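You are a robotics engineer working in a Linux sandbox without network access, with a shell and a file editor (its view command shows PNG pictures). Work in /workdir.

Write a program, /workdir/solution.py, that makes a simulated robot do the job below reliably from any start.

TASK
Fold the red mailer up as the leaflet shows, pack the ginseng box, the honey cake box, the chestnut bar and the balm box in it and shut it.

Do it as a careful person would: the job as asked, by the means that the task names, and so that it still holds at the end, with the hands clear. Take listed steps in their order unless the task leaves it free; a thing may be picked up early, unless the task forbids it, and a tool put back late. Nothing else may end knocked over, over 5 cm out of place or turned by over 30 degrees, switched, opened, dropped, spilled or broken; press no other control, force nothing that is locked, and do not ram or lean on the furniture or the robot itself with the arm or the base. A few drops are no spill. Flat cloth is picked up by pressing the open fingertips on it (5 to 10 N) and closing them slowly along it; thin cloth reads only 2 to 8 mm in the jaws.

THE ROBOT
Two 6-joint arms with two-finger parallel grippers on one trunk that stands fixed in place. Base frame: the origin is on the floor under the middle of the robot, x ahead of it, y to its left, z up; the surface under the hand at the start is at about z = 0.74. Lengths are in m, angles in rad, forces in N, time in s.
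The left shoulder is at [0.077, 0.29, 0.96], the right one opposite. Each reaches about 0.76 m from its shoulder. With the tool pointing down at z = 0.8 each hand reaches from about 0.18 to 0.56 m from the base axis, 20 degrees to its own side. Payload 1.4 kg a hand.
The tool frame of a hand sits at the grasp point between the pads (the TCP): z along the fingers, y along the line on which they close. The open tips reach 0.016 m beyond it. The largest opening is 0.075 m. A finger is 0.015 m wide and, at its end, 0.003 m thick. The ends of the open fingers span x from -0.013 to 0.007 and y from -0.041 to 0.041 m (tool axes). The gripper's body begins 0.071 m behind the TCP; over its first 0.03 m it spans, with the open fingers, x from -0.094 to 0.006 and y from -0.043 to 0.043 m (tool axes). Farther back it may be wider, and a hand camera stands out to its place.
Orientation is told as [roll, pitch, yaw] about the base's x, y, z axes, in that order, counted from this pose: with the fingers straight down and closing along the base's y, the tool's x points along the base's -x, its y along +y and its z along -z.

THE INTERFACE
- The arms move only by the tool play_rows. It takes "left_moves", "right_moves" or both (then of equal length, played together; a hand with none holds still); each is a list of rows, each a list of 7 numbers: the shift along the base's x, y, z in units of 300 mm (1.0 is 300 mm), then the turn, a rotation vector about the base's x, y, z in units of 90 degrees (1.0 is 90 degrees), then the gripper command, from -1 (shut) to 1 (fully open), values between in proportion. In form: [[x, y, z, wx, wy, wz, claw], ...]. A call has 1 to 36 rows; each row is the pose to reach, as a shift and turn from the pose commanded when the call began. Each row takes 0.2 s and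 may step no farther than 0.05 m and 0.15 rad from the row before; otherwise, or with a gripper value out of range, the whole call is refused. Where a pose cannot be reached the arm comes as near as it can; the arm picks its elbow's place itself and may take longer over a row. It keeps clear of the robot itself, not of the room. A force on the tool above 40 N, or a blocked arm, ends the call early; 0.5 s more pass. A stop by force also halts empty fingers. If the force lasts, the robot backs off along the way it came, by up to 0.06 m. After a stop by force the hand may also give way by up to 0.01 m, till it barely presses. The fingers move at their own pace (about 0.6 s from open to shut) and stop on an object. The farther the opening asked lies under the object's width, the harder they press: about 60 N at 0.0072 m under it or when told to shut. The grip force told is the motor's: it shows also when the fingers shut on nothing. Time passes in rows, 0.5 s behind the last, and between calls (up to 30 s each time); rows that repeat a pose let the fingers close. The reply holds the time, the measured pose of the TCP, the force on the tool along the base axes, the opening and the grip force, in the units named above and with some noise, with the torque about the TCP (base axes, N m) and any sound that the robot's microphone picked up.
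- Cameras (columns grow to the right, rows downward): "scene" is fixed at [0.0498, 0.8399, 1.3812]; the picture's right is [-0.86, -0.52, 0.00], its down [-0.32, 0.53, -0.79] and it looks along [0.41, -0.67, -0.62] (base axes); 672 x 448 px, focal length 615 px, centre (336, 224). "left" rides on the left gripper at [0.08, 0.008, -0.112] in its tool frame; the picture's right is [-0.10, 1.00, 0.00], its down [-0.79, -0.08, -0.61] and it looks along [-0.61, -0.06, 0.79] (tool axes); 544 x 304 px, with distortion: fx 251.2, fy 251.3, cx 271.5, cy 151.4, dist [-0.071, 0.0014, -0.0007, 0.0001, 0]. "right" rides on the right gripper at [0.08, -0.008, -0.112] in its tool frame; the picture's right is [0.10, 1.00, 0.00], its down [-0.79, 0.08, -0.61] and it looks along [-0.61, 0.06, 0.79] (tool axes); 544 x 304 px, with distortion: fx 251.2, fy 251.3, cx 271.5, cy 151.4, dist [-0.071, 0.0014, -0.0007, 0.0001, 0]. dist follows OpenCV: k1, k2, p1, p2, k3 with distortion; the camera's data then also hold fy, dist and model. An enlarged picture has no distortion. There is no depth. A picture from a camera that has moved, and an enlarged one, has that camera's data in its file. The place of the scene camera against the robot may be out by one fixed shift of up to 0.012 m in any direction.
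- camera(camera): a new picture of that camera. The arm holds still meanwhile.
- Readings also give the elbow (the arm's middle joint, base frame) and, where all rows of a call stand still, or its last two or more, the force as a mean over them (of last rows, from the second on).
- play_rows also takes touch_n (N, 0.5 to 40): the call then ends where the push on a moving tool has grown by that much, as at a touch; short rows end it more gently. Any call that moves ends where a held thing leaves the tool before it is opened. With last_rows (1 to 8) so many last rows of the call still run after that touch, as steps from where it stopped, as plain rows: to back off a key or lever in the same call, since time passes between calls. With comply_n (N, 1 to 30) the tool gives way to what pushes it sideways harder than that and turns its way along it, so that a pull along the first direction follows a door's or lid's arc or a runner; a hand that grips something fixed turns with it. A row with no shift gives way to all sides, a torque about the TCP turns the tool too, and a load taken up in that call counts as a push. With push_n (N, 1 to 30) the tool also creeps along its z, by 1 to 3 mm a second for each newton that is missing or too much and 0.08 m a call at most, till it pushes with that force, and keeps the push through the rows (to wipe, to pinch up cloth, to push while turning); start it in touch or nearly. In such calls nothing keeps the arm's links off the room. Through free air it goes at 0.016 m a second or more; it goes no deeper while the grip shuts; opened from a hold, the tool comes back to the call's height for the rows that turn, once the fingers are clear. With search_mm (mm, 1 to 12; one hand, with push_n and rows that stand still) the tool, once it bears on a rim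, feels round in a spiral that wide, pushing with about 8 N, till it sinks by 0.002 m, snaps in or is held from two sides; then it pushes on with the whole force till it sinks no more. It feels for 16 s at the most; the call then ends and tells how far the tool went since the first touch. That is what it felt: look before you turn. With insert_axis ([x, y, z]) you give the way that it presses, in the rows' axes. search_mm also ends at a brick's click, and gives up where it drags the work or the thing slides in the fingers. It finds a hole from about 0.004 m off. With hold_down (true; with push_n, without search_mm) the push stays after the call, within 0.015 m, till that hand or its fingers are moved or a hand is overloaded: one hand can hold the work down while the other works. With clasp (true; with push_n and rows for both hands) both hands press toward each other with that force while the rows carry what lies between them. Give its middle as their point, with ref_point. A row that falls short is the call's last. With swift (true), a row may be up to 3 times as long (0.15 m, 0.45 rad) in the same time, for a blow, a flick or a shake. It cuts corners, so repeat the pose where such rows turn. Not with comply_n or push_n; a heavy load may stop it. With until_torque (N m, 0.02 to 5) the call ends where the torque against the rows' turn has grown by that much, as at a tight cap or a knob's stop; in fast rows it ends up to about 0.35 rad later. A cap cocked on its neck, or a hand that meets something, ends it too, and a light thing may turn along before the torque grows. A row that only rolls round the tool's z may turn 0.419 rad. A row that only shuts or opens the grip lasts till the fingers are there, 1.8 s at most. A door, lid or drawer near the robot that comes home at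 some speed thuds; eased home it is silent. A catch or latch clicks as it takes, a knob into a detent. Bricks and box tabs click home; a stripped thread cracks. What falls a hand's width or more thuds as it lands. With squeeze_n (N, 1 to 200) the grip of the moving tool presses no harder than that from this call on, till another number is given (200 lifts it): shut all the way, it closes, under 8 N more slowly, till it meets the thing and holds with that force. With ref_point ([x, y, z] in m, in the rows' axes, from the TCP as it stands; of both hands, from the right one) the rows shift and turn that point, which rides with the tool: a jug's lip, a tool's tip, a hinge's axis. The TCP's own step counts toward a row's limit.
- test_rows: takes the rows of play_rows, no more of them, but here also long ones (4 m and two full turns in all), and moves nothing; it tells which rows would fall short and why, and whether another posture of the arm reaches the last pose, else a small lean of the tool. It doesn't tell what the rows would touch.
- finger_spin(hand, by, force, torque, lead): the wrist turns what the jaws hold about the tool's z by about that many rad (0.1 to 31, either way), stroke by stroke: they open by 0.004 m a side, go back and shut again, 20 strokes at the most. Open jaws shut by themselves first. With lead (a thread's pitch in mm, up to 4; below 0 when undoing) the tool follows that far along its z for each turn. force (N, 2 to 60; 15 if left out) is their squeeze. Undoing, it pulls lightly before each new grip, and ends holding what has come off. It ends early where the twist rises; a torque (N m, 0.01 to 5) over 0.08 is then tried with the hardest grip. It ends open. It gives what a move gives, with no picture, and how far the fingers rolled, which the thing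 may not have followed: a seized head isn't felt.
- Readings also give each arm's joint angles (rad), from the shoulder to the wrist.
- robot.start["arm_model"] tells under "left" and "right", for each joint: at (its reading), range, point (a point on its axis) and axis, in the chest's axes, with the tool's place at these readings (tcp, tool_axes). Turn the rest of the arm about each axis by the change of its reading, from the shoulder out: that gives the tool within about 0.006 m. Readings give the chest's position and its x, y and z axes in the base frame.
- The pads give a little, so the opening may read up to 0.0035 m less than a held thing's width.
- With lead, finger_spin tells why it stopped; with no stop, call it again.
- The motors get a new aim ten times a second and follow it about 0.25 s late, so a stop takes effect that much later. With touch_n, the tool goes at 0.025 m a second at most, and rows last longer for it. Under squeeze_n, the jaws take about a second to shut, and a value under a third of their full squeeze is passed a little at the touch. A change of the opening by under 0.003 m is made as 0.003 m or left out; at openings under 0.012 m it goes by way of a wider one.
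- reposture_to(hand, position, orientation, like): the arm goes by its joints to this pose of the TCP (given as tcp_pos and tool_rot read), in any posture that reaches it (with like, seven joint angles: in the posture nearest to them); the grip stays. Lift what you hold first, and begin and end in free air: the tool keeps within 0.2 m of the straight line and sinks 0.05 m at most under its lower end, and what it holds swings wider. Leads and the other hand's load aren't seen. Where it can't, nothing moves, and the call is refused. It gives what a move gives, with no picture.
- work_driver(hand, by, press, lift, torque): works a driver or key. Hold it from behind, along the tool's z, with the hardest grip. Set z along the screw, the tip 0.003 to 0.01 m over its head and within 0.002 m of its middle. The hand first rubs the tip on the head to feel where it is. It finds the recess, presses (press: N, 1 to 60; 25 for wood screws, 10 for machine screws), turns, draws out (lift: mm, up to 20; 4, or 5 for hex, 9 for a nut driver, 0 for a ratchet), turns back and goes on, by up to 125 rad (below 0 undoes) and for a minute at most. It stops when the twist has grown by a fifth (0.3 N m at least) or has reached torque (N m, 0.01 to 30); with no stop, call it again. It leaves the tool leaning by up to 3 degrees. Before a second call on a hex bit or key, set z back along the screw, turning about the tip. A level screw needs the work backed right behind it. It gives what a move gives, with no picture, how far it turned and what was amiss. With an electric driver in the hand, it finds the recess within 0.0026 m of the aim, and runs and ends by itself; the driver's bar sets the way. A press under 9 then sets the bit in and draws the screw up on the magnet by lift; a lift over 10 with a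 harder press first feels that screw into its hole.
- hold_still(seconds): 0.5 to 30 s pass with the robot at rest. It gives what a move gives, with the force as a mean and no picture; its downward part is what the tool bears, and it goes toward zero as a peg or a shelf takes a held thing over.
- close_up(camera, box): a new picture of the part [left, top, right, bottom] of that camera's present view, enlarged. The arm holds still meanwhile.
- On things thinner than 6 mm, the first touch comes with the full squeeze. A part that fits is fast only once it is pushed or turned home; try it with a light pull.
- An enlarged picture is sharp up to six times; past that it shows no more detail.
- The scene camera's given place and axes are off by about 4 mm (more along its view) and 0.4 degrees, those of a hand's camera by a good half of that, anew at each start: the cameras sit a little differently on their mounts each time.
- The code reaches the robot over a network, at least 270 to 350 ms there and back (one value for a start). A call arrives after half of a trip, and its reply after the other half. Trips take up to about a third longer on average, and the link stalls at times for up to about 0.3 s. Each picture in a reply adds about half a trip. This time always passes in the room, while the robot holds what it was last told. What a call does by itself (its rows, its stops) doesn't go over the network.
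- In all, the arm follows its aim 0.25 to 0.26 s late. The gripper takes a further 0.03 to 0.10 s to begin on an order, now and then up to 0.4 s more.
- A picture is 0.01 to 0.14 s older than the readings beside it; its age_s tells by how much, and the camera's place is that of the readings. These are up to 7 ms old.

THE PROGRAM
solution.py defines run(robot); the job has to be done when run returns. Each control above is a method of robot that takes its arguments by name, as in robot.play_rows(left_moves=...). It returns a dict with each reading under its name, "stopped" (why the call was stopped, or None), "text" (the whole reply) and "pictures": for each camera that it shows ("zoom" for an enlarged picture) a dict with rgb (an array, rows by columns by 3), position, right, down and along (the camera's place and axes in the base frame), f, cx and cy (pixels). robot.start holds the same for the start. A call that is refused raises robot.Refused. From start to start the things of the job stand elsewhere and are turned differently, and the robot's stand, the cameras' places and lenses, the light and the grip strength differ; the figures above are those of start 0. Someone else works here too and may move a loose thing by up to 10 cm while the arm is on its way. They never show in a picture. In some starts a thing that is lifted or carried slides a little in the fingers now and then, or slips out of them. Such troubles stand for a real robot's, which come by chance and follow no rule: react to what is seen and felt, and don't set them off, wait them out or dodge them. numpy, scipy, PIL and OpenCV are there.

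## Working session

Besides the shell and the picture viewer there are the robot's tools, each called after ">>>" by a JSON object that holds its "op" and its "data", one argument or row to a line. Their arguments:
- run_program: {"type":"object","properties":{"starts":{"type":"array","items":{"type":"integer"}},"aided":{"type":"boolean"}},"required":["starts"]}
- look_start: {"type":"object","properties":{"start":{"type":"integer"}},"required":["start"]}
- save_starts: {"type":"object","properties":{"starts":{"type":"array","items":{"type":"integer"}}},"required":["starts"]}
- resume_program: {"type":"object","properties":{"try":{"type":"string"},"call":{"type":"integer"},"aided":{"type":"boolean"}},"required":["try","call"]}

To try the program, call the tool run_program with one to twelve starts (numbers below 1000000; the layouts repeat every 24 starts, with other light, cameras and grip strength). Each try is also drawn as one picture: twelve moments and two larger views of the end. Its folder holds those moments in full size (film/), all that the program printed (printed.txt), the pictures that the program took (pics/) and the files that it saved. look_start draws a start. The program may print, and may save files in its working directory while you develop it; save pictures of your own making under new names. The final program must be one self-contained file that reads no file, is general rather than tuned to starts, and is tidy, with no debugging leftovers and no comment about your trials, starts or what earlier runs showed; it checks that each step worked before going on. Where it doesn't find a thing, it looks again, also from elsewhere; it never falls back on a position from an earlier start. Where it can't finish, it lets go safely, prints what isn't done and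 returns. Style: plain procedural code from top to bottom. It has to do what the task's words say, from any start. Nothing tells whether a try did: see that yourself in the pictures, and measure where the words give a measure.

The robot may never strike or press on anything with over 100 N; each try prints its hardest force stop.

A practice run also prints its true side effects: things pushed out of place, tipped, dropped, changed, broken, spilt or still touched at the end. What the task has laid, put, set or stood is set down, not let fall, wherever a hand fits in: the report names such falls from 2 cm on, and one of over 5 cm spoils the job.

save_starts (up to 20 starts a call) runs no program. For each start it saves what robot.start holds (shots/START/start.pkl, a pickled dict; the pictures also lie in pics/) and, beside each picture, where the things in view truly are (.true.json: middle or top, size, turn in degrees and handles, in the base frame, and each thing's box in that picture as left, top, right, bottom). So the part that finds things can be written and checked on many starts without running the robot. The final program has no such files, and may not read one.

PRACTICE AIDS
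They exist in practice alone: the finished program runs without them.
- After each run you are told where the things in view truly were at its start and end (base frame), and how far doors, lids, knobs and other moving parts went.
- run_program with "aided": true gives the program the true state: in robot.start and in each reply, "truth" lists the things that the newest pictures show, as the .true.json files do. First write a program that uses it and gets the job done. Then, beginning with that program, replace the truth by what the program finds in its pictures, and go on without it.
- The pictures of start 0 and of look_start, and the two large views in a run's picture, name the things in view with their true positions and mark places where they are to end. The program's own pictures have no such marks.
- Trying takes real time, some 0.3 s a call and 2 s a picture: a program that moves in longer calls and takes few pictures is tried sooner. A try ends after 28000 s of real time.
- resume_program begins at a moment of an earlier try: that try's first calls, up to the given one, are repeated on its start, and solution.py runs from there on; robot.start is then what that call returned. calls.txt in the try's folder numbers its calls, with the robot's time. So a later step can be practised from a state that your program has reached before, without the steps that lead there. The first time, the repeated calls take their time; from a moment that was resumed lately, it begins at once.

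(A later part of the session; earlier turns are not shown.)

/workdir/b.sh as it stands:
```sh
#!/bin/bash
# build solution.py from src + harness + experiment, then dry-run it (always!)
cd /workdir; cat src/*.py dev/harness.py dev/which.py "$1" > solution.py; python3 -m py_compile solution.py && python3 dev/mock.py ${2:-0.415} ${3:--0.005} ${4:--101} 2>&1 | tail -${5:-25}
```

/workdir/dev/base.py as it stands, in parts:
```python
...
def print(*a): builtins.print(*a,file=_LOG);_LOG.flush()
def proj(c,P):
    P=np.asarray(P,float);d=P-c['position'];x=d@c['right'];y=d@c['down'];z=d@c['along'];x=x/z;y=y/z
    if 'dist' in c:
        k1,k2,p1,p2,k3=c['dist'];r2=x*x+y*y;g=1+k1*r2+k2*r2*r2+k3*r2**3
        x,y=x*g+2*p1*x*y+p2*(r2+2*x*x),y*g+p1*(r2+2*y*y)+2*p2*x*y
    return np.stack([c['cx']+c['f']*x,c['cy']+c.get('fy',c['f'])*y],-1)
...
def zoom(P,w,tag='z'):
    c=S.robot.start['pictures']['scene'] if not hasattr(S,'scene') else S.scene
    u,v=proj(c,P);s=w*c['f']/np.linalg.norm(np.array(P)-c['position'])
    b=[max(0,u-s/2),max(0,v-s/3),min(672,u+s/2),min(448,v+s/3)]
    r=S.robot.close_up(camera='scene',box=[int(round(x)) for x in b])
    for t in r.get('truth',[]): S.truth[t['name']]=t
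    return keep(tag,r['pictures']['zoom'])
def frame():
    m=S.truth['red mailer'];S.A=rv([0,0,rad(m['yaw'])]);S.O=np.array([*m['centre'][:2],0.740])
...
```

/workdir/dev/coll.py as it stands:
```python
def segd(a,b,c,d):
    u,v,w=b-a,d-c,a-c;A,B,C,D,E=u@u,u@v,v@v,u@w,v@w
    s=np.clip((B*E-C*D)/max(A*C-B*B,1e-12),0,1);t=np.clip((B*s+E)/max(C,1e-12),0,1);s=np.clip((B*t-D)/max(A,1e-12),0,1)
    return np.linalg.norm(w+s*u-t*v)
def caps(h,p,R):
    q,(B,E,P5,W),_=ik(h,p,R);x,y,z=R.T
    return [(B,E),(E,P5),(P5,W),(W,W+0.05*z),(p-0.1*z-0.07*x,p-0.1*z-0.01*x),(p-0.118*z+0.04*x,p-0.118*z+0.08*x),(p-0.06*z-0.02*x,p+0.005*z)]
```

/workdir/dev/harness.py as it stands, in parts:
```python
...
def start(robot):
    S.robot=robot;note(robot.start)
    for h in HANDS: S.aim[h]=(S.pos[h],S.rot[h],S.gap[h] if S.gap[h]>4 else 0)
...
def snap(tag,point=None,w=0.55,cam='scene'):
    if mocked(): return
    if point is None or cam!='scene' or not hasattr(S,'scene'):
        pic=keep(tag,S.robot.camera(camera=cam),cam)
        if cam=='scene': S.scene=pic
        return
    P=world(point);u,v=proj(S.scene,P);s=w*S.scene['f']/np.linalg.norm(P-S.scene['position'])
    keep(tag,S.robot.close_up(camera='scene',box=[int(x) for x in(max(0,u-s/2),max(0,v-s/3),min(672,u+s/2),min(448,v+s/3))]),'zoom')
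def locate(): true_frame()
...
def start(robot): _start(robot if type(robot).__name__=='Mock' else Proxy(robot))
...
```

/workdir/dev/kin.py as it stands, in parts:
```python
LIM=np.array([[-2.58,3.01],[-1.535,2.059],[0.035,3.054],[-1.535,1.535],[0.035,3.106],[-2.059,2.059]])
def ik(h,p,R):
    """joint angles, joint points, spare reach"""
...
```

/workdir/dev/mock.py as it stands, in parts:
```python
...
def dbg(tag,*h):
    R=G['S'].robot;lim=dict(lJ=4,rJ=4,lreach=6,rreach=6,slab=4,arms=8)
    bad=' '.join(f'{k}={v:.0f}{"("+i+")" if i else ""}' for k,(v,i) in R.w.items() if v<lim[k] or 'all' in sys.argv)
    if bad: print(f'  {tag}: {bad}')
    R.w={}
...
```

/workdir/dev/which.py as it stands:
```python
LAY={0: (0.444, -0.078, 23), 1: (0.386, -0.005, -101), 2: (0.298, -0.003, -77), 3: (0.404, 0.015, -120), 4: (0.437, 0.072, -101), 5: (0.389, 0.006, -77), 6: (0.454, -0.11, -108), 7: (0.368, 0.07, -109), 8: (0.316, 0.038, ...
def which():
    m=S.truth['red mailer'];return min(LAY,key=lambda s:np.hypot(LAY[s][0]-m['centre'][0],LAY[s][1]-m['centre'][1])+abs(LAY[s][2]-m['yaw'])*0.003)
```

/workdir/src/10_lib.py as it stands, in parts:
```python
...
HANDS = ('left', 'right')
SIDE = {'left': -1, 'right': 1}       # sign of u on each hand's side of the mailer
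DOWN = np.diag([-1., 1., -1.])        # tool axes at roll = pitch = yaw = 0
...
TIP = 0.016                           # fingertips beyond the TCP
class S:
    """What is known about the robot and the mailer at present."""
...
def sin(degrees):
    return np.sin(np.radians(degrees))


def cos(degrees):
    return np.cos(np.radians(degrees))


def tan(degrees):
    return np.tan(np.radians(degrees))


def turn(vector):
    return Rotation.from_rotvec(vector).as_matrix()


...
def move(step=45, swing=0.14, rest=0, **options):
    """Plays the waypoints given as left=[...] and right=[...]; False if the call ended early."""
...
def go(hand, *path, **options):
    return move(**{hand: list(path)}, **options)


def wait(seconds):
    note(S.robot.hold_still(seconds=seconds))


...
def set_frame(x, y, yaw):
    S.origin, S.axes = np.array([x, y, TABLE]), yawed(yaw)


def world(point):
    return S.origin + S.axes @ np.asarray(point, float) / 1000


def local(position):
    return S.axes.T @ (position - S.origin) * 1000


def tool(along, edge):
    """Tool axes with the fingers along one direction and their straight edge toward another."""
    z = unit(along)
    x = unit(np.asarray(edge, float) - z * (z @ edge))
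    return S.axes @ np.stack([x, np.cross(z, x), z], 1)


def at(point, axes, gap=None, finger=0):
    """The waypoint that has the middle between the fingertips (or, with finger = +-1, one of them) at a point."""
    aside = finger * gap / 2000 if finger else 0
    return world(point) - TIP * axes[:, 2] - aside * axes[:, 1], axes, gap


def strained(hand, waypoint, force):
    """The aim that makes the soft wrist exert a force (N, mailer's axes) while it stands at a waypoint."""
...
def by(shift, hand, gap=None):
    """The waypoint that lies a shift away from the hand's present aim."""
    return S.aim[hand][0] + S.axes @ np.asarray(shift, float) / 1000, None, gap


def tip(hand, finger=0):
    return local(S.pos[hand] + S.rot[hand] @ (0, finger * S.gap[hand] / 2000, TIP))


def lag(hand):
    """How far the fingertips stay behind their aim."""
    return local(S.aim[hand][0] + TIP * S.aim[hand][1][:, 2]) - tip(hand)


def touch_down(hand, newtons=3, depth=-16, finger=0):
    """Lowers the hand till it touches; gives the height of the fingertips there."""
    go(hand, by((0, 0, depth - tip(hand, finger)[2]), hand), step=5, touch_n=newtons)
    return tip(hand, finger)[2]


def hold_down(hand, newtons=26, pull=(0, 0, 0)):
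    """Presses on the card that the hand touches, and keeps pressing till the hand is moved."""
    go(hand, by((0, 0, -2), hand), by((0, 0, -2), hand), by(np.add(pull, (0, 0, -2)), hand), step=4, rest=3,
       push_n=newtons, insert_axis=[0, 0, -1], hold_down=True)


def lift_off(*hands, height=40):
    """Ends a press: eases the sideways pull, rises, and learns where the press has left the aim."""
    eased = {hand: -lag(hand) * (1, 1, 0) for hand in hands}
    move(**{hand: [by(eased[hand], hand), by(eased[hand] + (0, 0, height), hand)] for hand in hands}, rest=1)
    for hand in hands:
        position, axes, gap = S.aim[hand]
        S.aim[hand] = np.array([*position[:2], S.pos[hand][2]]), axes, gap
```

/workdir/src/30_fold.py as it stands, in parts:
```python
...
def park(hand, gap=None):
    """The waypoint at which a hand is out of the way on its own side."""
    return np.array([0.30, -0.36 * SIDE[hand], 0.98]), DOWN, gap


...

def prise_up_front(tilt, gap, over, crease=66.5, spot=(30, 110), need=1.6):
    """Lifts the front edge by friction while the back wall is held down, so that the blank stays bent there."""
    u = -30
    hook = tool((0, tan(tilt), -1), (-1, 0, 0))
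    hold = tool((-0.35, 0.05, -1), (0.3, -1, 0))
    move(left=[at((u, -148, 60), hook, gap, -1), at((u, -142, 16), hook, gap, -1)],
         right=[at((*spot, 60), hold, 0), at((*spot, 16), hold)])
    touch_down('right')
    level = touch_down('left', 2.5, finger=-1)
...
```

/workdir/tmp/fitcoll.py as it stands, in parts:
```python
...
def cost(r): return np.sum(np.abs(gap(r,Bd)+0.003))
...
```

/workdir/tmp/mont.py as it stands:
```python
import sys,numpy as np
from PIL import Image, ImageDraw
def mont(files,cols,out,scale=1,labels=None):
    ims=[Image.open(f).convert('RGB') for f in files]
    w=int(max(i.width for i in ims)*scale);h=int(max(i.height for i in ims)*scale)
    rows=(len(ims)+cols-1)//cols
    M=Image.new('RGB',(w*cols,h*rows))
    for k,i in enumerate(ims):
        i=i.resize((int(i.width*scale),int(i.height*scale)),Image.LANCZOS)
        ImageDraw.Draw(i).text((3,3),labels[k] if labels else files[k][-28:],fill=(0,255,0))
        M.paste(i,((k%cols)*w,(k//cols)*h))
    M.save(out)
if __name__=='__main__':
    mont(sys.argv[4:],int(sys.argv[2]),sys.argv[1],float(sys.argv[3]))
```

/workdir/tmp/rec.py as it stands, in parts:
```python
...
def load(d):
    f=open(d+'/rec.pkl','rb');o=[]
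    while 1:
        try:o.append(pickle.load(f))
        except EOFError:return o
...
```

```bash
cd /workdir; cat tmp/top.py; ls runs/003*/ runs/003*/pics runs/009*/ | head -40; cat dev/base.py | grep -A12 "def proj"; cat dev/coll.py; cat dev/kin.py
```

```text
import pickle,numpy as np,cv2,sys
from PIL import Image,ImageDraw
src=open('dev/base.py').read();exec(src[src.index('def proj'):src.index('S.n=0')])
ims=[]
res=0.004
xs=np.arange(0.95,0.1,-res);ys=np.arange(0.7,-0.8,-res)
P=np.stack([*np.meshgrid(xs,ys,indexing='ij'),np.full((len(xs),len(ys)),0.74)],-1)
for s in range(24):
    c=pickle.load(open(f'shots/{s}/start.pkl','rb'))['pictures']['scene']
    uv=proj(c,P).astype(np.float32)
    im=cv2.remap(c['rgb'],uv[...,0],uv[...,1],cv2.INTER_LINEAR)
    im=np.clip(im*(130/max(60,im[im.sum(2)>0].mean())),0,255).astype(np.uint8)
    I=Image.fromarray(im);d=ImageDraw.Draw(I)
    f=lambda x,y:((0.7-y)/res,(0.95-x)/res)
    x0=0.39
    d.line([f(x0+v,u) for u,v in ((.165,-.13),(.165,-.066),(.245,-.066),(.245,.066),(.165,.066),(.145,.26),(.09,.316),(-.09,.316),(-.145,.26),(-.165,.066),(-.245,.066),(-.245,-.066),(-.165,-.066),(-.165,-.13),(.165,-.13))],fill=(0,255,255))
    d.text((3,3),str(s),fill=(0,255,0));ims.append(I)
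w,h=ims[0].size
M=Image.new('RGB',(w*4,h*6))
for i,I in enumerate(ims): M.paste(I,((i%4)*w,(i//4)*h))
M.save('tmp/m1.png');print(M.size)
runs/003_start18/:
calls.txt
film
film.png
pics
printed.txt
solution.py

runs/003_start18/pics:
000_left.json
000_left.png
000_right.json
000_right.png
000_scene.json
000_scene.png
001_zoom.json
001_zoom.png
002_zoom.json
002_zoom.png
003_zoom.json
003_zoom.png
004_zoom.json
004_zoom.png
005_zoom.json
005_zoom.png
006_zoom.json
006_zoom.png
007_zoom.json
007_zoom.png

runs/009_start18/:
calls.txt
film
film.png
k001_z.pkl
k002_edge20.pkl
k003_in20.pkl
k004_edge45.pkl
k005_in45.pkl
k006_edge10.pkl
def proj(c,P):
    P=np.asarray(P,float);d=P-c['position'];x=d@c['right'];y=d@c['down'];z=d@c['along'];x=x/z;y=y/z
    if 'dist' in c:
        k1,k2,p1,p2,k3=c['dist'];r2=x*x+y*y;g=1+k1*r2+k2*r2*r2+k3*r2**3
        x,y=x*g+2*p1*x*y+p2*(r2+2*x*x),y*g+p1*(r2+2*y*y)+2*p2*x*y
    return np.stack([c['cx']+c['f']*x,c['cy']+c.get('fy',c['f'])*y],-1)
S.n=0
def keep(tag,pic):
    S.n+=1
    pickle.dump(dict(tag=tag,pic=pic,p=dict(S.p),R=dict(S.R),o=dict(S.o),truth=dict(S.truth),q={h:S.r.get(h+'_joint angles') for h in HANDS}),open(f'k{S.n:03d}_{tag}.pkl','wb'))
    return pic
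def cam(name,tag=''):
    r=S.robot.camera(camera=name)
def segd(a,b,c,d):
    u,v,w=b-a,d-c,a-c;A,B,C,D,E=u@u,u@v,v@v,u@w,v@w
    s=np.clip((B*E-C*D)/max(A*C-B*B,1e-12),0,1);t=np.clip((B*s+E)/max(C,1e-12),0,1);s=np.clip((B*t-D)/max(A,1e-12),0,1)
    return np.linalg.norm(w+s*u-t*v)
def caps(h,p,R):
    q,(B,E,P5,W),_=ik(h,p,R);x,y,z=R.T
    return [(B,E),(E,P5),(P5,W),(W,W+0.05*z),(p-0.1*z-0.07*x,p-0.1*z-0.01*x),(p-0.118*z+0.04*x,p-0.118*z+0.08*x),(p-0.06*z-0.02*x,p+0.005*z)]
LIM=np.array([[-2.58,3.01],[-1.535,2.059],[0.035,3.054],[-1.535,1.535],[0.035,3.106],[-2.059,2.059]])
def ik(h,p,R):
    """joint angles, joint points, spare reach"""
    s=1. if h=='left' else -1.
    W=np.asarray(p)-0.1663*R[:,2]-0.0439*R[:,0]
    B=np.array([0.06,0.3*s,0.96]);d=W-B
    az=np.arctan2(d[1],d[0]);e=np.array([np.cos(az),np.sin(az),0]);n=np.array([-e[1],e[0],0])
    z=R[:,2];a5=np.arctan2(z@e,z[2])
    if a5<-np.pi/2+0.6: a5+=2*np.pi
    d5=np.sin(a5)*e+np.cos(a5)*np.array([0,0,1.])
    side=np.arcsin(np.clip(z@n,-1,1))
    P5=W-0.074*d5;r=(P5-B)@e-0.02;zz=P5[2]-B[2];L=np.hypot(r,zz)
    l1,l2=0.264,0.2522
    b=np.arccos(np.clip((L*L-l1*l1-l2*l2)/(2*l1*l2),-1,1))
    q2=np.arctan2(r,zz)-np.arctan2(l2*np.sin(b),l1+l2*np.cos(b))
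    q4=b+0.2404;q5=a5-q2-q4
    a6=np.cross(d5,n);y0=np.cross(a6,z)
    roll=np.arctan2(-R[:,0]@y0,-R[:,0]@a6)
    q=np.array([-s*az,q2,q4,q5,np.pi/2+s*side,s*roll])
    E=B+e*(0.02+l1*np.sin(q2))+np.array([0,0,l1*np.cos(q2)])
    return q,(B+0.02*e,E,P5,W),l1+l2-L
def margin(h,p,R):
    q,_,sp=ik(h,p,R)
    return min((q-LIM[:,0]).min(),(LIM[:,1]-q).min(),sp*10)
```

```bash
cd /workdir && cat > tmp/rect.py <<'E'
import json,numpy as np,cv2,glob
from PIL import Image,ImageDraw
src=open('dev/base.py').read();exec(src[src.index('def proj'):src.index('S.n=0')])
T=[t for t in json.load(open('shots/18/pics/000_scene.true.json'))] if isinstance(json.load(open('shots/18/pics/000_scene.true.json')),list) else json.load(open('shots/18/pics/000_scene.true.json'))
print(type(T),str(T)[:600])
for f in sorted(glob.glob('runs/003_start18/pics/00*zoom.json')): c=json.load(open(f));print(f,{k:(v if not isinstance(v,list) else '') for k,v in c.items()})
E
python3 tmp/rect.py; python3 tmp/mont.py tmp/m1.png 4 0.4 runs/003_start18/pics/00*zoom.png
```

```text
<class 'dict'> {'time_s': 0.0, 'things': [{'name': 'red mailer', 'centre': [0.317, -0.143, 0.741], 'size': [0.216, 0.133, 0.003], 'yaw': -85.0, 'tilt': 0, 'foot_top_z': [0.74, 0.743], 'box': [324, 193, 433, 270]}, {'name': 'ginseng box', 'centre': [0.324, 0.3, 0.749], 'size': [0.105, 0.042, 0.018], 'yaw': 167.0, 'tilt': 0, 'foot_top_z': [0.74, 0.758], 'box': [158, 220, 189, 271]}, {'name': 'red mailer inside', 'top': [0.321, -0.142, 0.743], 'size': [0.172, 0.106], 'yaw': -85.0}, {'name': 'honey cake box', 'centre': [0.441, 0.139, 0.749], 'size': [0.075, 0.05, 0.018], 'yaw': 179.0, 'tilt': 0, 'foot_top_z': [0
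runs/003_start18/pics/001_zoom.json {'position': '', 'right': '', 'down': '', 'along': '', 'f': 2491.0, 'cx': 1585.4, 'cy': 965.7, 'age_s': 0.03}
runs/003_start18/pics/002_zoom.json {'position': '', 'right': '', 'down': '', 'along': '', 'f': 2241.9, 'cx': 945.3, 'cy': 958.7, 'age_s': 0.024}
runs/003_start18/pics/003_zoom.json {'position': '', 'right': '', 'down': '', 'along': '', 'f': 2402.0, 'cx': 1372.8, 'cy': 699.2, 'age_s': 0.052}
runs/003_start18/pics/004_zoom.json {'position': '', 'right': '', 'down': '', 'along': '', 'f': 2491.0, 'cx': 938.3, 'cy': 766.6, 'age_s': 0.033}
runs/003_start18/pics/005_zoom.json {'position': '', 'right': '', 'down': '', 'along': '', 'f': 974.7, 'cx': 260.0, 'cy': 280.5, 'age_s': 0.037}
runs/003_start18/pics/006_zoom.json {'position': '', 'right': '', 'down': '', 'along': '', 'f': 1868.2, 'cx': 414.4, 'cy': 164.3, 'age_s': 0.054}
runs/003_start18/pics/007_zoom.json {'position': '', 'right': '', 'down': '', 'along': '', 'f': 1949.4, 'cx': 262.0, 'cy': 541.5, 'age_s': 0.045}
```

View /workdir/tmp/m1.png

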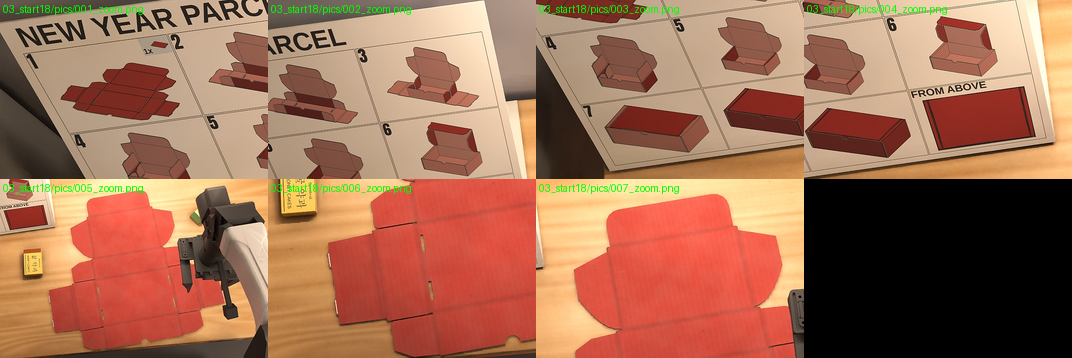

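```bash
cd /workdir && cat > tmp/rect.py <<'E'
import json,numpy as np,cv2,glob
from PIL import Image,ImageDraw
src=open('dev/base.py').read();exec(src[src.index('def proj'):src.index('S.n=0')])
a=np.radians(-85);U=np.array([np.cos(a),np.sin(a),0]);V=np.array([-np.sin(a),np.cos(a),0]);O=np.array([.317,-.143,.743])
k=2.4;us=np.arange(-265,130,1/k);vs=np.arange(330,-145,-1/k)
P=O+us[None,:,None]*U/1e3+vs[:,None,None]*V/1e3
out=None
for n in '567':
    c={a:np.array(b) if isinstance(b,list) else b for a,b in json.load(open(f'runs/003_start18/pics/00{n}_zoom.json')).items()}
    im=np.array(Image.open(f'runs/003_start18/pics/00{n}_zoom.png').convert('RGB'));uv=proj(c,P).astype(np.float32)
    r=cv2.remap(im,uv[...,0],uv[...,1],cv2.INTER_LINEAR);ok=(uv[...,0]>1)&(uv[...,1]>1)&(uv[...,0]<im.shape[1]-2)&(uv[...,1]<im.shape[0]-2)
    if out is None: out=r
    else: out[ok]=r[ok]
I=Image.fromarray(out);d=ImageDraw.Draw(I)
for u in range(-260,130,20):
    d.text(((u+265)*k-8,0),str(u),fill=(0,0,255))
    for v in range(-140,330,20): d.ellipse([(u+265)*k-1,(330-v)*k-1,(u+265)*k+1,(330-v)*k+1],fill=(0,255,255))
for v in range(-140,330,20): d.text((0,(330-v)*k-5),str(v),fill=(0,0,255))
I.save('tmp/m1.png')
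E
python3 tmp/rect.py; python3 - <<'E'
import json
T=json.load(open('/workdir/shots/18/pics/000_scene.true.json'))['things']
import numpy as np,glob
seen={}
for f in glob.glob('/workdir/shots/*/pics/*.true.json'):
    for t in json.load(open(f))['things']:
        if 'pivot' in t and 'right' not in t['name']: seen[t['name']]=(t.get('size'))
print(seen)
E
```

```text
{'red mailer left front ear': None, 'red mailer front wall': None, 'red mailer left outer wall': None, 'red mailer left wall top': None, 'red mailer left inner wall': None, 'red mailer back wall': None, 'red mailer lid': None, 'red mailer left back ear': None, 'red mailer tuck flap': None, 'red mailer left lid wing': None}
```

View /workdir/tmp/m1.png

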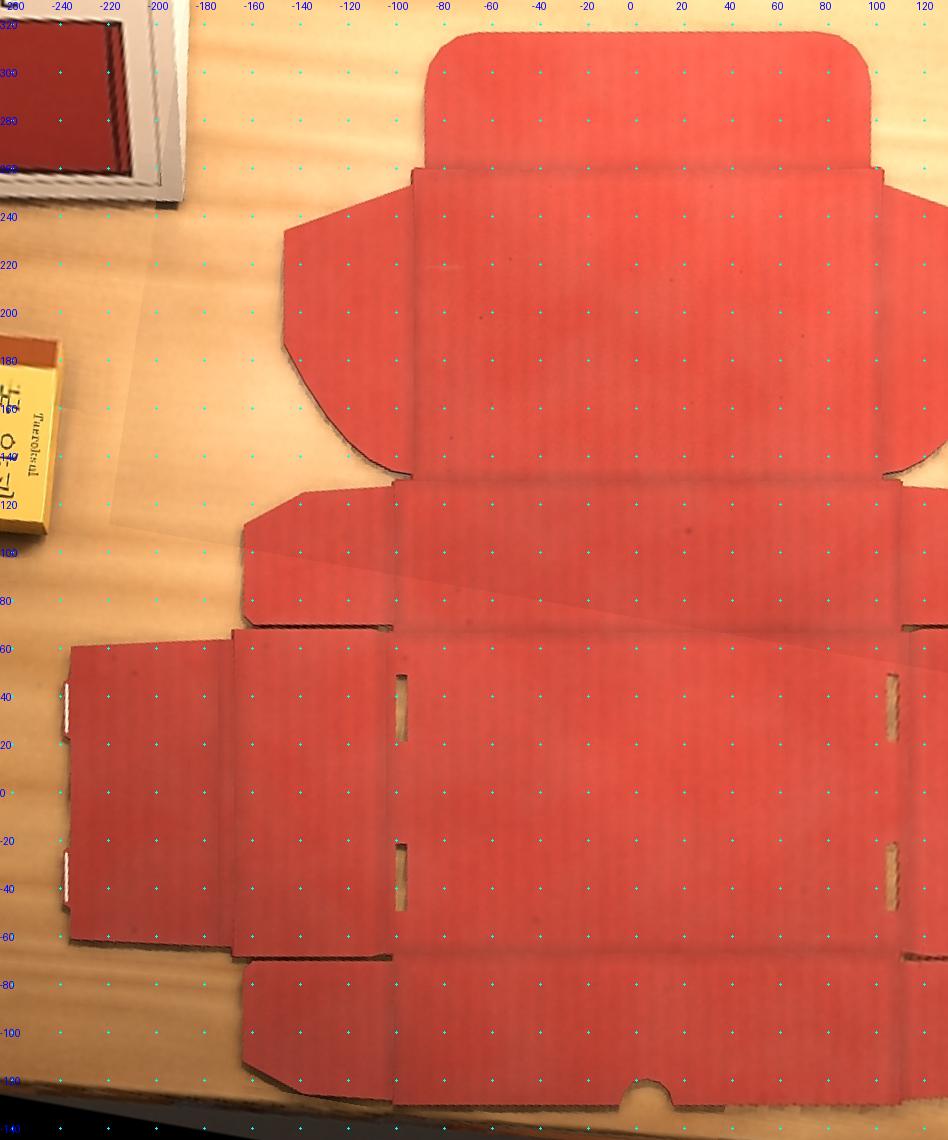

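```bash
cd /workdir && cat > src/15_model.py <<'E'


# ---------------------------------------------------------------- the mailer's shape

def both_halves(outline):
    return outline + [(-u, v) for u, v in outline[::-1]]


# name: (parent, a point of its crease, the way in which it leaves the crease, outline), all on the flat blank
PANELS = {
    'base': (None, None, None, both_halves([(108.3, -66.5), (108.3, 66.5)])),
    'front': ('base', (0, -66.5), (0, -1), both_halves([(105.5, -66.5), (105.5, -129.5)])),
    'back': ('base', (0, 66.5), (0, 1), both_halves([(105.5, 66.5), (105.5, 129.5)])),
    'lid': ('back', (0, 129.5), (0, 1), both_halves([(97.5, 129.5), (97.5, 259)])),
    'flap': ('lid', (0, 259), (0, 1), both_halves([(93, 259), (93, 296), (86, 310), (72, 316)])),
}
for side, s in SIDE.items():
    for name, parent, crease, outline in (
            ('front ear', 'front', 105.5, [(105.5, -69.5), (169, -69.5), (169, -111), (143, -124.5), (105.5, -127)]),
            ('back ear', 'back', 105.5, [(105.5, 69.5), (169, 69.5), (169, 111), (143, 124.5), (105.5, 127)]),
            ('wing', 'lid', 97.5, [(97.5, 132), (111, 136), (123, 146), (137, 163), (152, 187), (152, 234), (97.5, 253)]),
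            ('outer', 'base', 108.3, [(108.3, -68), (171.3, -68), (171.3, 68), (108.3, 68)]),
            ('top', side + ' outer', 171.3, [(171.3, -64), (178.1, -64), (178.1, 64), (171.3, 64)]),
            ('inner', side + ' top', 178.1, [(178.1, -64), (240.3, -61), (240.3, 61), (178.1, 64)])):
        PANELS[f'{side} {name}'] = parent, (s * crease, 0), (s, 0), [(s * u, v) for u, v in outline]


def panel_poses(folds):
    """The turn and shift that take each panel from the flat blank to its place, for fold angles in degrees."""
    poses = {'base': (np.eye(3), np.zeros(3))}
    for name, (parent, crease, way, _) in PANELS.items():
        if parent:
            axes, shift = poses[parent]
            spin, pivot = turn(np.cross((*way, 0), (0, 0, np.radians(folds.get(name, 0))))), np.array([*crease, 1.5])
            poses[name] = axes @ spin, shift + axes @ (pivot - spin @ pivot)
    return poses


def outlines(folds):
    """The corners of every panel in the mailer's frame."""
    return {name: np.array([(u, v, 1.5) for u, v in PANELS[name][3]]) @ axes.T + shift
            for name, (axes, shift) in panel_poses(folds).items()}
E
cat > dev/geo.py <<'E'
"""offline clearance checks: exec after src/*.py"""
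import glob
for f in sorted(glob.glob('/workdir/src/1*.py')): exec(open(f).read())
exec(open('/workdir/dev/kin.py').read());exec(open('/workdir/dev/coll.py').read())
np.set_printoptions(precision=0,suppress=True,linewidth=200)
def _box(x,y,z,n=5):
    g=np.stack(np.meshgrid(np.linspace(*x,n),np.linspace(*y,n),np.linspace(*z,n)),-1).reshape(-1,3)
    return g
def hand_points(gap):
    "tool frame, mm, origin at the tips"
    P={}
    for k,sg in (('f+',1),('f-',-1)):
        q=[]
        for d in (0,8,16,24,32,40,48,56,64,72,80,87):
            lo=np.interp(d,(0,46,68,87),(-5.5,-48,-94,-94));th=np.interp(d,(0,27,70,87),(3,6,20,20))
            for x in np.linspace(lo,6,6): q+=[(x,sg*gap/2,-d),(x,sg*min(gap/2+th,max(43,gap/2+3+d*.05)),-d)]
        P[k]=np.array(q)
    P['body']=_box((-94,6),(-43,43),(-117,-87),8)
    a=np.linspace(0,6.28,16);P['wrist']=np.array([(-44+38*np.cos(t),38*np.sin(t),-z) for t in a for z in np.arange(120,225,12)])
    P['cam']=np.vstack([_box((73,97),(-20,20),(-146,-122),3),_box((0,75),(-12,12),(-140,-120),6)])
    return P
def poly_dist(Q,poly):
    poly=np.array(poly,float);a=poly;b=np.roll(poly,-1,0);e=b-a;d=Q[:,None,:2]-a[None]
    t=np.clip((d*e).sum(2)/(e*e).sum(1),0,1);edge=np.linalg.norm(d-t[...,None]*e,axis=2).min(1)
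    cr=e[:,0]*d[...,1]-e[:,1]*d[...,0];inside=(cr>=0).all(1)|(cr<=0).all(1)
    return np.hypot(np.where(inside,0,edge),Q[:,2]-1.5)-1.5
def clear(wp,folds,skip=()):
    "min distance per (hand part, panel); wp = at(...) waypoint"
    p,R,gap=wp;out={};o=local(p+TIP*R[:,2]);Rl=S.axes.T@R;poses=panel_poses(folds)
    for part,Q in hand_points(gap or 0).items():
        Q=o+Q@Rl.T;out[part,'table']=Q[:,2].min()
        for n,(A,t) in poses.items(): out[part,n]=poly_dist((Q-t)@A,PANELS[n][3]).min()
    return {k:v for k,v in out.items() if not any(k[1]==s or (k[0][0],k[1])==s or k==s for s in skip)}
def worst(c,n=2): return ' '.join(f"{k[0]}/{k[1]}={v:.0f}" for k,v in sorted(c.items(),key=lambda x:x[1])[:n])
def kin(h,wp):
    "joint margin deg, spare reach mm, slab mm"
    q,_,sp=ik(h,wp[0],wp[1]);m=np.minimum(q-LIM[:,0],LIM[:,1]-q);C=caps(h,wp[0],wp[1])
    slab=min((np.hypot(max(P[0]-.161,0),max(P[2]-.876,0))-r)*1e3 for i,r in ((2,.066),(3,.044),(4,.04),(5,.018)) for P in C[i])
    return np.degrees(m.min()),m.argmin()+1,sp*1e3,slab
def arms(l,r):
    A,B=caps('left',*l[:2]),caps('right',*r[:2]);rr=[.06,.075,.072,.046,.04,.018,.012]
    return min((segd(*A[i],*B[j])-rr[i]-rr[j]+(.03 if max(i,j)<2 else 0))*1e3 for i in range(7) for j in range(7))
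def ks(h,wp): m,j,sp,sl=kin(h,wp);return f"J{j}:{m:.0f} reach{sp:.0f} slab{sl:.0f}"
E
cat > tmp/t.py <<'E'
exec(open('/workdir/dev/geo.py').read())
for x0,y0,yaw in ((.41,-.04,-100),(.38,-.02,-95)):
  set_frame(x0,y0,yaw);print(x0,y0,yaw)
  hold=at((-75,-5,3),tool((0.45,0,-1),(1,0,0)),0);hold2=at((-205,0,3),tool((0.25,0,-1),(0,1,0)),0)
  print('hold',ks('left',hold),'| hold2',ks('left',hold2))
  for lean in (50,):
    R=tool((-sin(lean),0,-cos(lean)),(0,-1,0))
    for th in (10,30,60,90,110,130,150):
      d=140 if th<115 else 115;F={'front':88,'back':th-3,'lid':5}
      wp=at((110 if th<40 else 95,66.5+d*cos(th)+10*sin(th),d*sin(th)-10*cos(th)),R,0);H=hold if th<115 else hold2
      print(th,ks('right',wp),worst(clear(wp,F,[('f','right wing'),('f','lid')])),'| holder',worst(clear(H,F,[('f','base'),('f','table'),('f','left inner'),('f','left top'),('f','left outer')])),f'arms {arms(H,wp):.0f}')
E
python3 tmp/t.py
```

```text
0.41 -0.04 -100
hold J6:15 reach136 slab211 | hold2 J6:-58 reach175 slab181
10 J3:12 reach-7 slab318 f-/table=12 f+/table=14 | holder body/left front ear=20 body/front=27 arms 246
30 J4:25 reach6 slab305 f+/flap=37 body/right wing=38 | holder body/left front ear=20 body/front=27 arms 249
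60 J4:38 reach47 slab269 body/right wing=23 f+/flap=31 | holder body/left front ear=20 body/front=27 arms 192
90 J5:39 reach110 slab212 body/right wing=24 f+/flap=32 | holder body/left front ear=20 body/front=27 arms 150
110 J5:40 reach159 slab166 body/right wing=30 f+/flap=35 | holder body/left wing=-1 cam/lid=-1 arms 135
130 J5:40 reach196 slab125 body/right wing=36 f-/back=45 | holder body/left wing=31 f+/left front ear=36 arms 280
150 J5:40 reach230 slab91 f-/front=33 f+/front=33 | holder body/left wing=33 f+/left front ear=36 arms 285
0.38 -0.02 -95
hold J6:10 reach189 slab165 | hold2 J6:-54 reach231 slab130
10 J3:12 reach-2 slab308 f-/table=12 f+/table=14 | holder body/left front ear=20 body/front=27 arms 243
30 J4:27 reach10 slab295 f+/flap=37 body/right wing=38 | holder body/left front ear=20 body/front=27 arms 249
60 J4:38 reach52 slab257 body/right wing=23 f+/flap=31 | holder body/left front ear=20 body/front=27 arms 192
90 J5:39 reach115 slab200 body/right wing=24 f+/flap=32 | holder body/left front ear=20 body/front=27 arms 150
110 J5:39 reach164 slab154 body/right wing=30 f+/flap=35 | holder body/left wing=-1 cam/lid=-1 arms 135
130 J5:39 reach201 slab112 body/right wing=36 f-/back=45 | holder body/left wing=31 f+/left front ear=36 arms 280
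150 J5:40 reach235 slab77 f-/front=33 f+/front=33 | holder body/left wing=33 f+/left front ear=36 arms 285
```

```bash
cd /workdir && cat >> dev/geo.py <<'E'
def ori(lu,lv,roll):
    "lean (deg) of the hand toward +u, +v; roll: direction of straight edge, 0 = toward robot (-v), 90 = +u"
    return tool((-tan(lu),-tan(lv),-1),(sin(roll),-cos(roll),0))
def score(h,wp,F,skip,other=None,cap=25):
    m,j,sp,sl=kin(h,wp);c=min(clear(wp,F,skip).values())
    a=99 if other is None else arms(wp,other) if h=='left' else arms(other,wp)
    return min(c,cap,m*1.5,sp,sl,a),c,m,sp,sl,a
def search(h,cases,lus,lvs,rolls,gap=0,n=4,finger=0):
    "cases: (point,folds,skip,other)"
    out=[]
    for lu in lus:
        for lv in lvs:
            for r in rolls:
                R=ori(lu,lv,r)
                if min(kin(h,at(c[0],R,gap,finger))[0] for c in cases)<5: continue
                s=np.array([score(h,at(p,R,gap,finger),F,sk,o) for p,F,sk,o in cases]).min(0);out.append((s[0]-.002*(abs(lu)+abs(lv)),lu,lv,r,s))
    for o in sorted(out,key=lambda x:-x[0])[:n]: print('  lu,lv,roll',o[1:4],'clear,J,reach,slab,arms',o[4][1:])
E
cat > tmp/t.py <<'E'
exec(open('/workdir/dev/geo.py').read())
set_frame(.38,-.03,-103)
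sk=[('f','base'),('f','table'),('f','left outer')]
for p in ((-70,-15,3),(-85,-20,3)):
    print('holder1',p);search('left',[(p,{'front':88,'back':b,'lid':5},sk,None) for b in (90,103)],(-30,-20),(-30,-20,-10,0),range(-90,91,30))
for th in (10,):
    print('wing');search('right',[((120,205,12),{'front':88,'back':10},[('f','right wing'),('f','lid'),('f','table')],None)],(30,40,50),(-30,-15,0),range(-30,31,30))
set_frame(.385,0,-90)
B=at((-55,-66.5,35),ori(-15,0,90),3);print('pinch',ks('left',B),ks('left',at((-55,-66.5,35),ori(-15,0,-90),3)))
def ear(w,phi,r=38,z=38,off=8): return (105.5+r*cos(phi)+off*sin(phi),w*(66.5-r*sin(phi)+off*cos(phi)),z)
W={'front':88,'back':88}
for w,n in ((-1,'front'),(1,'back')):
  for ph in ((0,45),(70,100),(130,165)):
    print(n,ph);search('right',[(ear(w,f),{**W,f'right {n} ear':f},[('f',f'right {n} ear'),('f',n)] ,B) for f in ph],(0,15,30,45),(-30,-15,0,15),range(-120,121,30),n=3)
E
time python3 tmp/t.py
```

```text
holder1 (-70, -15, 3)
  lu,lv,roll (-20, -10, -90) clear,J,reach,slab,arms [  9.  54. 182. 134.  99.]
  lu,lv,roll (-30, 0, 90) clear,J,reach,slab,arms [  8.  19. 167. 183.  99.]
  lu,lv,roll (-20, 0, 90) clear,J,reach,slab,arms [  5.  16. 163. 179.  99.]
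  lu,lv,roll (-30, -10, -90) clear,J,reach,slab,arms [  5.  50. 197. 140.  99.]
holder1 (-85, -20, 3)
  lu,lv,roll (-20, -10, -90) clear,J,reach,slab,arms [ 14.  52. 192. 132.  99.]
  lu,lv,roll (-20, 0, 90) clear,J,reach,slab,arms [ 10.  18. 169. 177.  99.]
  lu,lv,roll (-30, -10, -90) clear,J,reach,slab,arms [  8.  48. 206. 139.  99.]
  lu,lv,roll (-30, 0, 90) clear,J,reach,slab,arms [  8.  22. 172. 182.  99.]
wing
  lu,lv,roll (30, 0, -30) clear,J,reach,slab,arms [ 47.  40.  38. 296.  99.]
  lu,lv,roll (30, 0, 0) clear,J,reach,slab,arms [ 39.  37.  31. 281.  99.]
  lu,lv,roll (30, 0, 30) clear,J,reach,slab,arms [ 35.  37.  32. 282.  99.]
  lu,lv,roll (40, 0, -30) clear,J,reach,slab,arms [ 29.  45.  43. 289.  99.]
pinch J6:-4 reach240 slab104 J3:60 reach188 slab114
front (0, 45)
  lu,lv,roll (0, 0, -60) clear,J,reach,slab,arms [ 35.  34. 201.  97.  48.]
  lu,lv,roll (0, 0, 60) clear,J,reach,slab,arms [ 30.  48. 166.  97.  34.]
  lu,lv,roll (0, 0, 120) clear,J,reach,slab,arms [ 35.  36. 201.  76.  28.]
front (70, 100)
  lu,lv,roll (0, -15, -60) clear,J,reach,slab,arms [ 34.  28. 232. 102.  30.]
  lu,lv,roll (0, -15, 0) clear,J,reach,slab,arms [ 25.  55. 192.  61.  40.]
  lu,lv,roll (15, 0, -60) clear,J,reach,slab,arms [ 29.  39. 199. 139.  52.]
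front (130, 165)
  lu,lv,roll (0, -30, -30) clear,J,reach,slab,arms [ 32.  41. 259.  32.  29.]
  lu,lv,roll (15, -15, -60) clear,J,reach,slab,arms [ 33.  28. 256.  87.  41.]
  lu,lv,roll (15, -15, 0) clear,J,reach,slab,arms [ 29.  49. 221.  47.  47.]
back (0, 45)
  lu,lv,roll (45, -15, -60) clear,J,reach,slab,arms [ 29.  44. 160. 173. 164.]
  lu,lv,roll (45, -30, -60) clear,J,reach,slab,arms [ 29.  45. 213. 139. 153.]
  lu,lv,roll (45, -30, -30) clear,J,reach,slab,arms [ 28.  47. 206. 131. 171.]
back (70, 100)
  lu,lv,roll (15, -30, -60) clear,J,reach,slab,arms [ 25.  35. 267. 124.  52.]
  lu,lv,roll (15, -30, 90) clear,J,reach,slab,arms [ 32.  42. 248. 105.  29.]
  lu,lv,roll (30, -30, -60) clear,J,reach,slab,arms [ 28.  38. 269. 117.  84.]
back (130, 165)
  lu,lv,roll (30, -30, 90) clear,J,reach,slab,arms [ 21.  40. 242. 107.  34.]
  lu,lv,roll (30, -30, 120) clear,J,reach,slab,arms [ 20.  31. 258.  88.  37.]
  lu,lv,roll (45, -30, 120) clear,J,reach,slab,arms [ 17.  24. 280.  75.  68.]
real	1m3.812s
user	1m3.712s
sys	0m0.220s
```

```bash
cd /workdir && cat >> dev/geo.py <<'E'
def path_search(h,cases,grid,lim=(16,16,46),gap=0,finger=0):
    G=np.array(grid);T=[]
    for p,F,sk,o in cases:
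        T.append([score(h,at(p,ori(*g),gap,finger),F,sk,o)[0] if kin(h,at(p,ori(*g),gap,finger))[0]>5 else -99 for g in G])
    D=np.abs(G[:,None]-G[None]);ok=(D<=lim).all(2);cost=(D/lim).sum(2)*.3
    val=np.array(T[0],float);pen=np.zeros(len(G));back=[]
    for t in T[1:]:
        m=np.where(ok,np.minimum(val[None,:],np.array(t)[:,None])-pen[None,:]-cost,-999);j=m.argmax(1);back.append(j)
        val,pen=np.minimum(val[j],t),pen[j]+cost[np.arange(len(G)),j]
    i=(val-pen).argmax();seq=[i]
    for j in back[::-1]: seq.append(j[seq[-1]])
    for c,i,t in zip(cases,seq[::-1],T): wp=at(c[0],ori(*G[i]),gap,finger);print(' ',np.round(c[0]),G[i],round(t[i]),worst(clear(wp,c[1],c[2])),ks(h,wp))
E
cat > tmp/t.py <<'E'
exec(open('/workdir/dev/geo.py').read())
set_frame(.385,0,-90)
B=at((-70,-66.5,35),ori(-20,0,-90),3);print('pinch',ks('left',B))
def ear(w,phi,r=38,z=38,off=8): return (105.5+r*cos(phi)+off*sin(phi),w*(66.5-r*sin(phi)+off*cos(phi)),z)
W={'front':88,'back':88}
import itertools
grid=list(itertools.product((15,30,45),(-40,-25,-10,5),range(-60,121,30)))
path_search('right',[(ear(1,f),{**W,'right back ear':max(f,0),'right front ear':88},[('f','right back ear'),('f','back')],B) for f in (-25,0,35,70,105,140,165)],grid,lim=(16,16,61))
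path_search('right',[(ear(-1,f),{**W,'right front ear':max(f,0)},[('f','right front ear'),('f','front')],B) for f in (-25,45,105,165)],list(itertools.product((0,10,20,30),(-10,0),(-75,-65,-50))))
E
time python3 tmp/t.py
```

```text
pinch J3:54 reach211 slab113
  [137.  90.  38.] [ 45 -25 -60] 25 body/right wing=26 f+/right wing=28 J5:47 reach181 slab199
  [144.  74.  38.] [ 45 -40 -60] 25 body/right wing=32 f-/right outer=33 J3:44 reach248 slab130
  [141.  51.  38.] [ 45 -40   0] 25 f-/right outer=31 f+/right outer=33 J3:40 reach264 slab120
  [126.  34.  38.] [ 45 -40  60] 25 f+/right outer=30 body/right wing=30 J3:30 reach304 slab87
  [103.  28.  38.] [ 45 -25  90] 18 f+/right front ear=18 f-/right front ear=24 J3:36 reach278 slab111
  [82. 36. 38.] [ 30 -25  90] 22 f+/right front ear=22 body/right wing=26 J3:45 reach243 slab129
  [71. 49. 38.] [ 30 -25 120] 19 body/right wing=19 body/lid=19 J6:30 reach245 slab118
  [137. -90.  38.] [ 20 -10 -75] 25 f-/table=36 f+/table=36 J3:25 reach322 slab66
  [138. -45.  38.] [ 20 -10 -75] 25 f-/right outer=33 f+/right outer=33 J6:30 reach279 slab107
  [103. -28.  38.] [ 20 -10 -75] 25 f-/right outer=33 f-/base=33 J6:24 reach255 slab124
  [ 71. -49.  38.] [ 20 -10 -75] 25 f-/base=33 f+/base=33 J6:17 reach265 slab104
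real	0m21.713s
user	0m21.757s
sys	0m0.132s
```

```bash
cd /workdir && python3 - <<'E'
s=open('src/10_lib.py').read()
s=s.replace('''def at(point, axes''','''def leaning(hand, out=0, back=0, roll=0):
    """Tool axes that lean toward the hand's own side and toward the robot, by degrees.

    At roll 0 the fingers' straight edge faces the robot and the jaws shut along u; at 90 it faces the hand's own side.
    """
    return tool((-SIDE[hand] * tan(out), tan(back), -1), (SIDE[hand] * sin(roll), -cos(roll), 0))


def at(point, axes''')
s=s.replace("SIDE = {","OTHER = {'left': 'right', 'right': 'left'}\nSIDE = {")
open('src/10_lib.py','w').write(s)
s=open('src/30_fold.py').read()
s=s[:s.index('def prise_up_front')]+'''def press_on(hand, spot, axes, newtons=22, approach=50):
    go(hand, at((*spot, approach), axes, 0), at((*spot, 16), axes))
    touch_down(hand)
    hold_down(hand, newtons)


def prise_up_front():
    """Holds the back wall down and lifts the front edge by friction, till the blank stays bent at the back crease."""
    u, spot, radius = -40, (30, 110), 196
    hook, hold = leaning('left', roll=90), leaning('right', 24, -3, 10)
    move(left=[at((u, -150, 45), hook, 0), at((u, -143, 16), hook)],
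         right=[at((*spot, 45), hold, 0), at((*spot, 16), hold)])
    touch_down('right')
    level = touch_down('left', 2.5)
    go('left', by((0, 0, -7), 'left'))
    go('right', by((0, 0, -2), 'right'), by((0, 0, -2), 'right'), by((8, -42, -2), 'right'),
       step=5, push_n=8, insert_axis=[0, 0, -1])
    hold_down('right', 24)
    S.origin = world((0, tip('left')[1] + 132.5, 0))
    dbg('held', *HANDS)

    def arc(angle, along, sink=0):
        across = 1.4 * min(angle / 12, 1)
        force = (0, along * cos(angle) + across * sin(angle), across * cos(angle) - along * sin(angle))
        point = (u, 63.5 - radius * cos(angle), level - sink + radius * sin(angle))
        return strained('left', at(point, leaning('left', 0, -angle / 2, 90)), force)

    go('left', arc(0, 8, sink=7), step=12)
    go('left', *[arc(angle, 8) for angle in (2, 4, 7, 10, 14, 18)], step=6)
    held = lag('left')[1] > 15
    dbg('18', 'left')
    go('left', arc(24, 7), arc(30, 6), arc(38, 5), step=8, rest=5)
    dbg('38', 'left')
    go('left', arc(30, 3), arc(22, 1), arc(20, -4), step=20)
    dbg('released', 'left')
    return held


def raise_front():
    """Takes the lifted front edge between the jaws, stands the wall up and folds it flat, so that it springs back upright."""
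    u = -50
    hook, upright = leaning('left', 6, 26, 90), leaning('left', 6, 0, 90)
    go('left', at((u, -150, 40), hook, 75, -1), at((u, -140, 12), hook, 75, -1), at((u, -110, 12), hook, 75, -1))
    dbg('under', 'left')
    go('left', at((u, -110, 14), hook, 40, -1), at((u, -100, 18), hook, 20, -1), at((u, -88, 22), hook, 0, -1), rest=2)
    dbg('pinched', 'left')
    go('left', at((u, -66.5, 30), upright), step=15)
    dbg('upright', 'left')
    lift_off('right')
    S.origin = world((0, -35, 0))
    go('left', at((u, -66.5, 30), upright), step=15, rest=1)
    S.origin = world((0, tip('left')[1] + 66.5, 0))
    dbg('pulled', 'left')
    press_on('right', (70, 25), leaning('right', 24, 0, 10))

    def arc(angle, gap, radius=46):
        point = (u, -66.5 - radius * cos(angle) - 1.5 * sin(angle), 1.5 + radius * sin(angle) - 1.5 * cos(angle))
        return strained('left', at(point, upright, gap, -1), (0, 5 * sin(angle), 5 * cos(angle)))

    go('left', arc(90, 12, 32), rest=1)
    dbg('opened', 'left')
    go('left', arc(92, 30), arc(110, 55), arc(130, 55), arc(150, 55), arc(170, 55), step=12, rest=2)
    dbg('flat', *HANDS)
    wait(4)
    go('left', arc(140, 55), arc(110, 55), at((u, -70, 48), upright, 55, -1), at((u, -66.5, 48), upright),
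       at((u, -66.5, 100), upright), step=20)
    dbg('front', 'left')
    lift_off('right', height=80)


def raise_back():
    """Turns the lid over like a page, so that the back wall springs back upright."""
    def page(angle, radius, u, axes, behind=8):
        return at((u, 66.5 + radius * cos(angle) + behind * sin(angle), radius * sin(angle) - behind * cos(angle)), axes)

    under, pusher = leaning('right', 45, 0, -15), leaning('right', 50, 0, 0)
    go('right', at((190, 150, 70), under, 0))
    press_on('left', (-80, -15), leaning('left', 22, 10, 90), approach=90)
    dbg('holding', 'left')
    go('right', at((175, 210, 30), under), at((170, 210, 9), under), at((125, 210, 9), under), step=25)
    dbg('under', 'right')
    snap('under', (80, 150, 30), 0.4)
    go('right', page(20, 145, 115, pusher), *[page(a, 140, 100, pusher) for a in (35, 50, 65, 80, 95, 110)], step=25)
    dbg('pass1', *HANDS)
    wait(12)
    go('right', *[page(a, 140, 100, pusher) for a in (90, 70, 50)], step=25)
    dbg('rest1', 'right')
    lift_off('left', height=90)
    press_on('left', (-205, 0), leaning('left', 18, 0, 0), approach=90)
    go('right', *[page(a, 125, 95, pusher) for a in (65, 80, 95, 110, 125, 140)], page(156, 110, 90, pusher), step=25, rest=2)
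    dbg('pass2', *HANDS)
    snap('pass2', (0, 0, 60), 0.5)
    wait(12)
    go('right', *[page(a, 125, 95, pusher) for a in (140, 120, 100, 80)], page(75, 125, 190, pusher), step=25)
    dbg('rest2', 'right')
    lift_off('left', height=90)
    move(left=[park('left')], right=[at((200, 0, 160), pusher), park('right')])
'''
open('src/30_fold.py','w').write(s)
E
cat > dev/r6.py <<'E'
def run(robot):
    start(robot);locate()
    prise_up_front();raise_front();locate();raise_back();snap('end');dbg('end')
E
./b.sh dev/r6.py; python3 dev/mock.py 0.43 -0.04 -105
```

```text
(0.415, -0.005, -101.0)
  under: rreach=-5
  pass1: rreach=-2
  time 111
(0.43, -0.04, -105.0)
  38: lJ=1(j4)
  under: rreach=-3
  pass1: rreach=1
  time 112
```

```bash
cd /workdir && sed -i 's|leaning(.left., 0, -angle / 2, 90)|leaning("left", 0, -min(angle / 2, 14), 90)|; s|"left"|'"'left'"'|' src/30_fold.py && ./b.sh dev/r6.py
```

```text
(0.415, -0.005, -101.0)
  under: rreach=-5
  pass1: rreach=-2
  time 111
```

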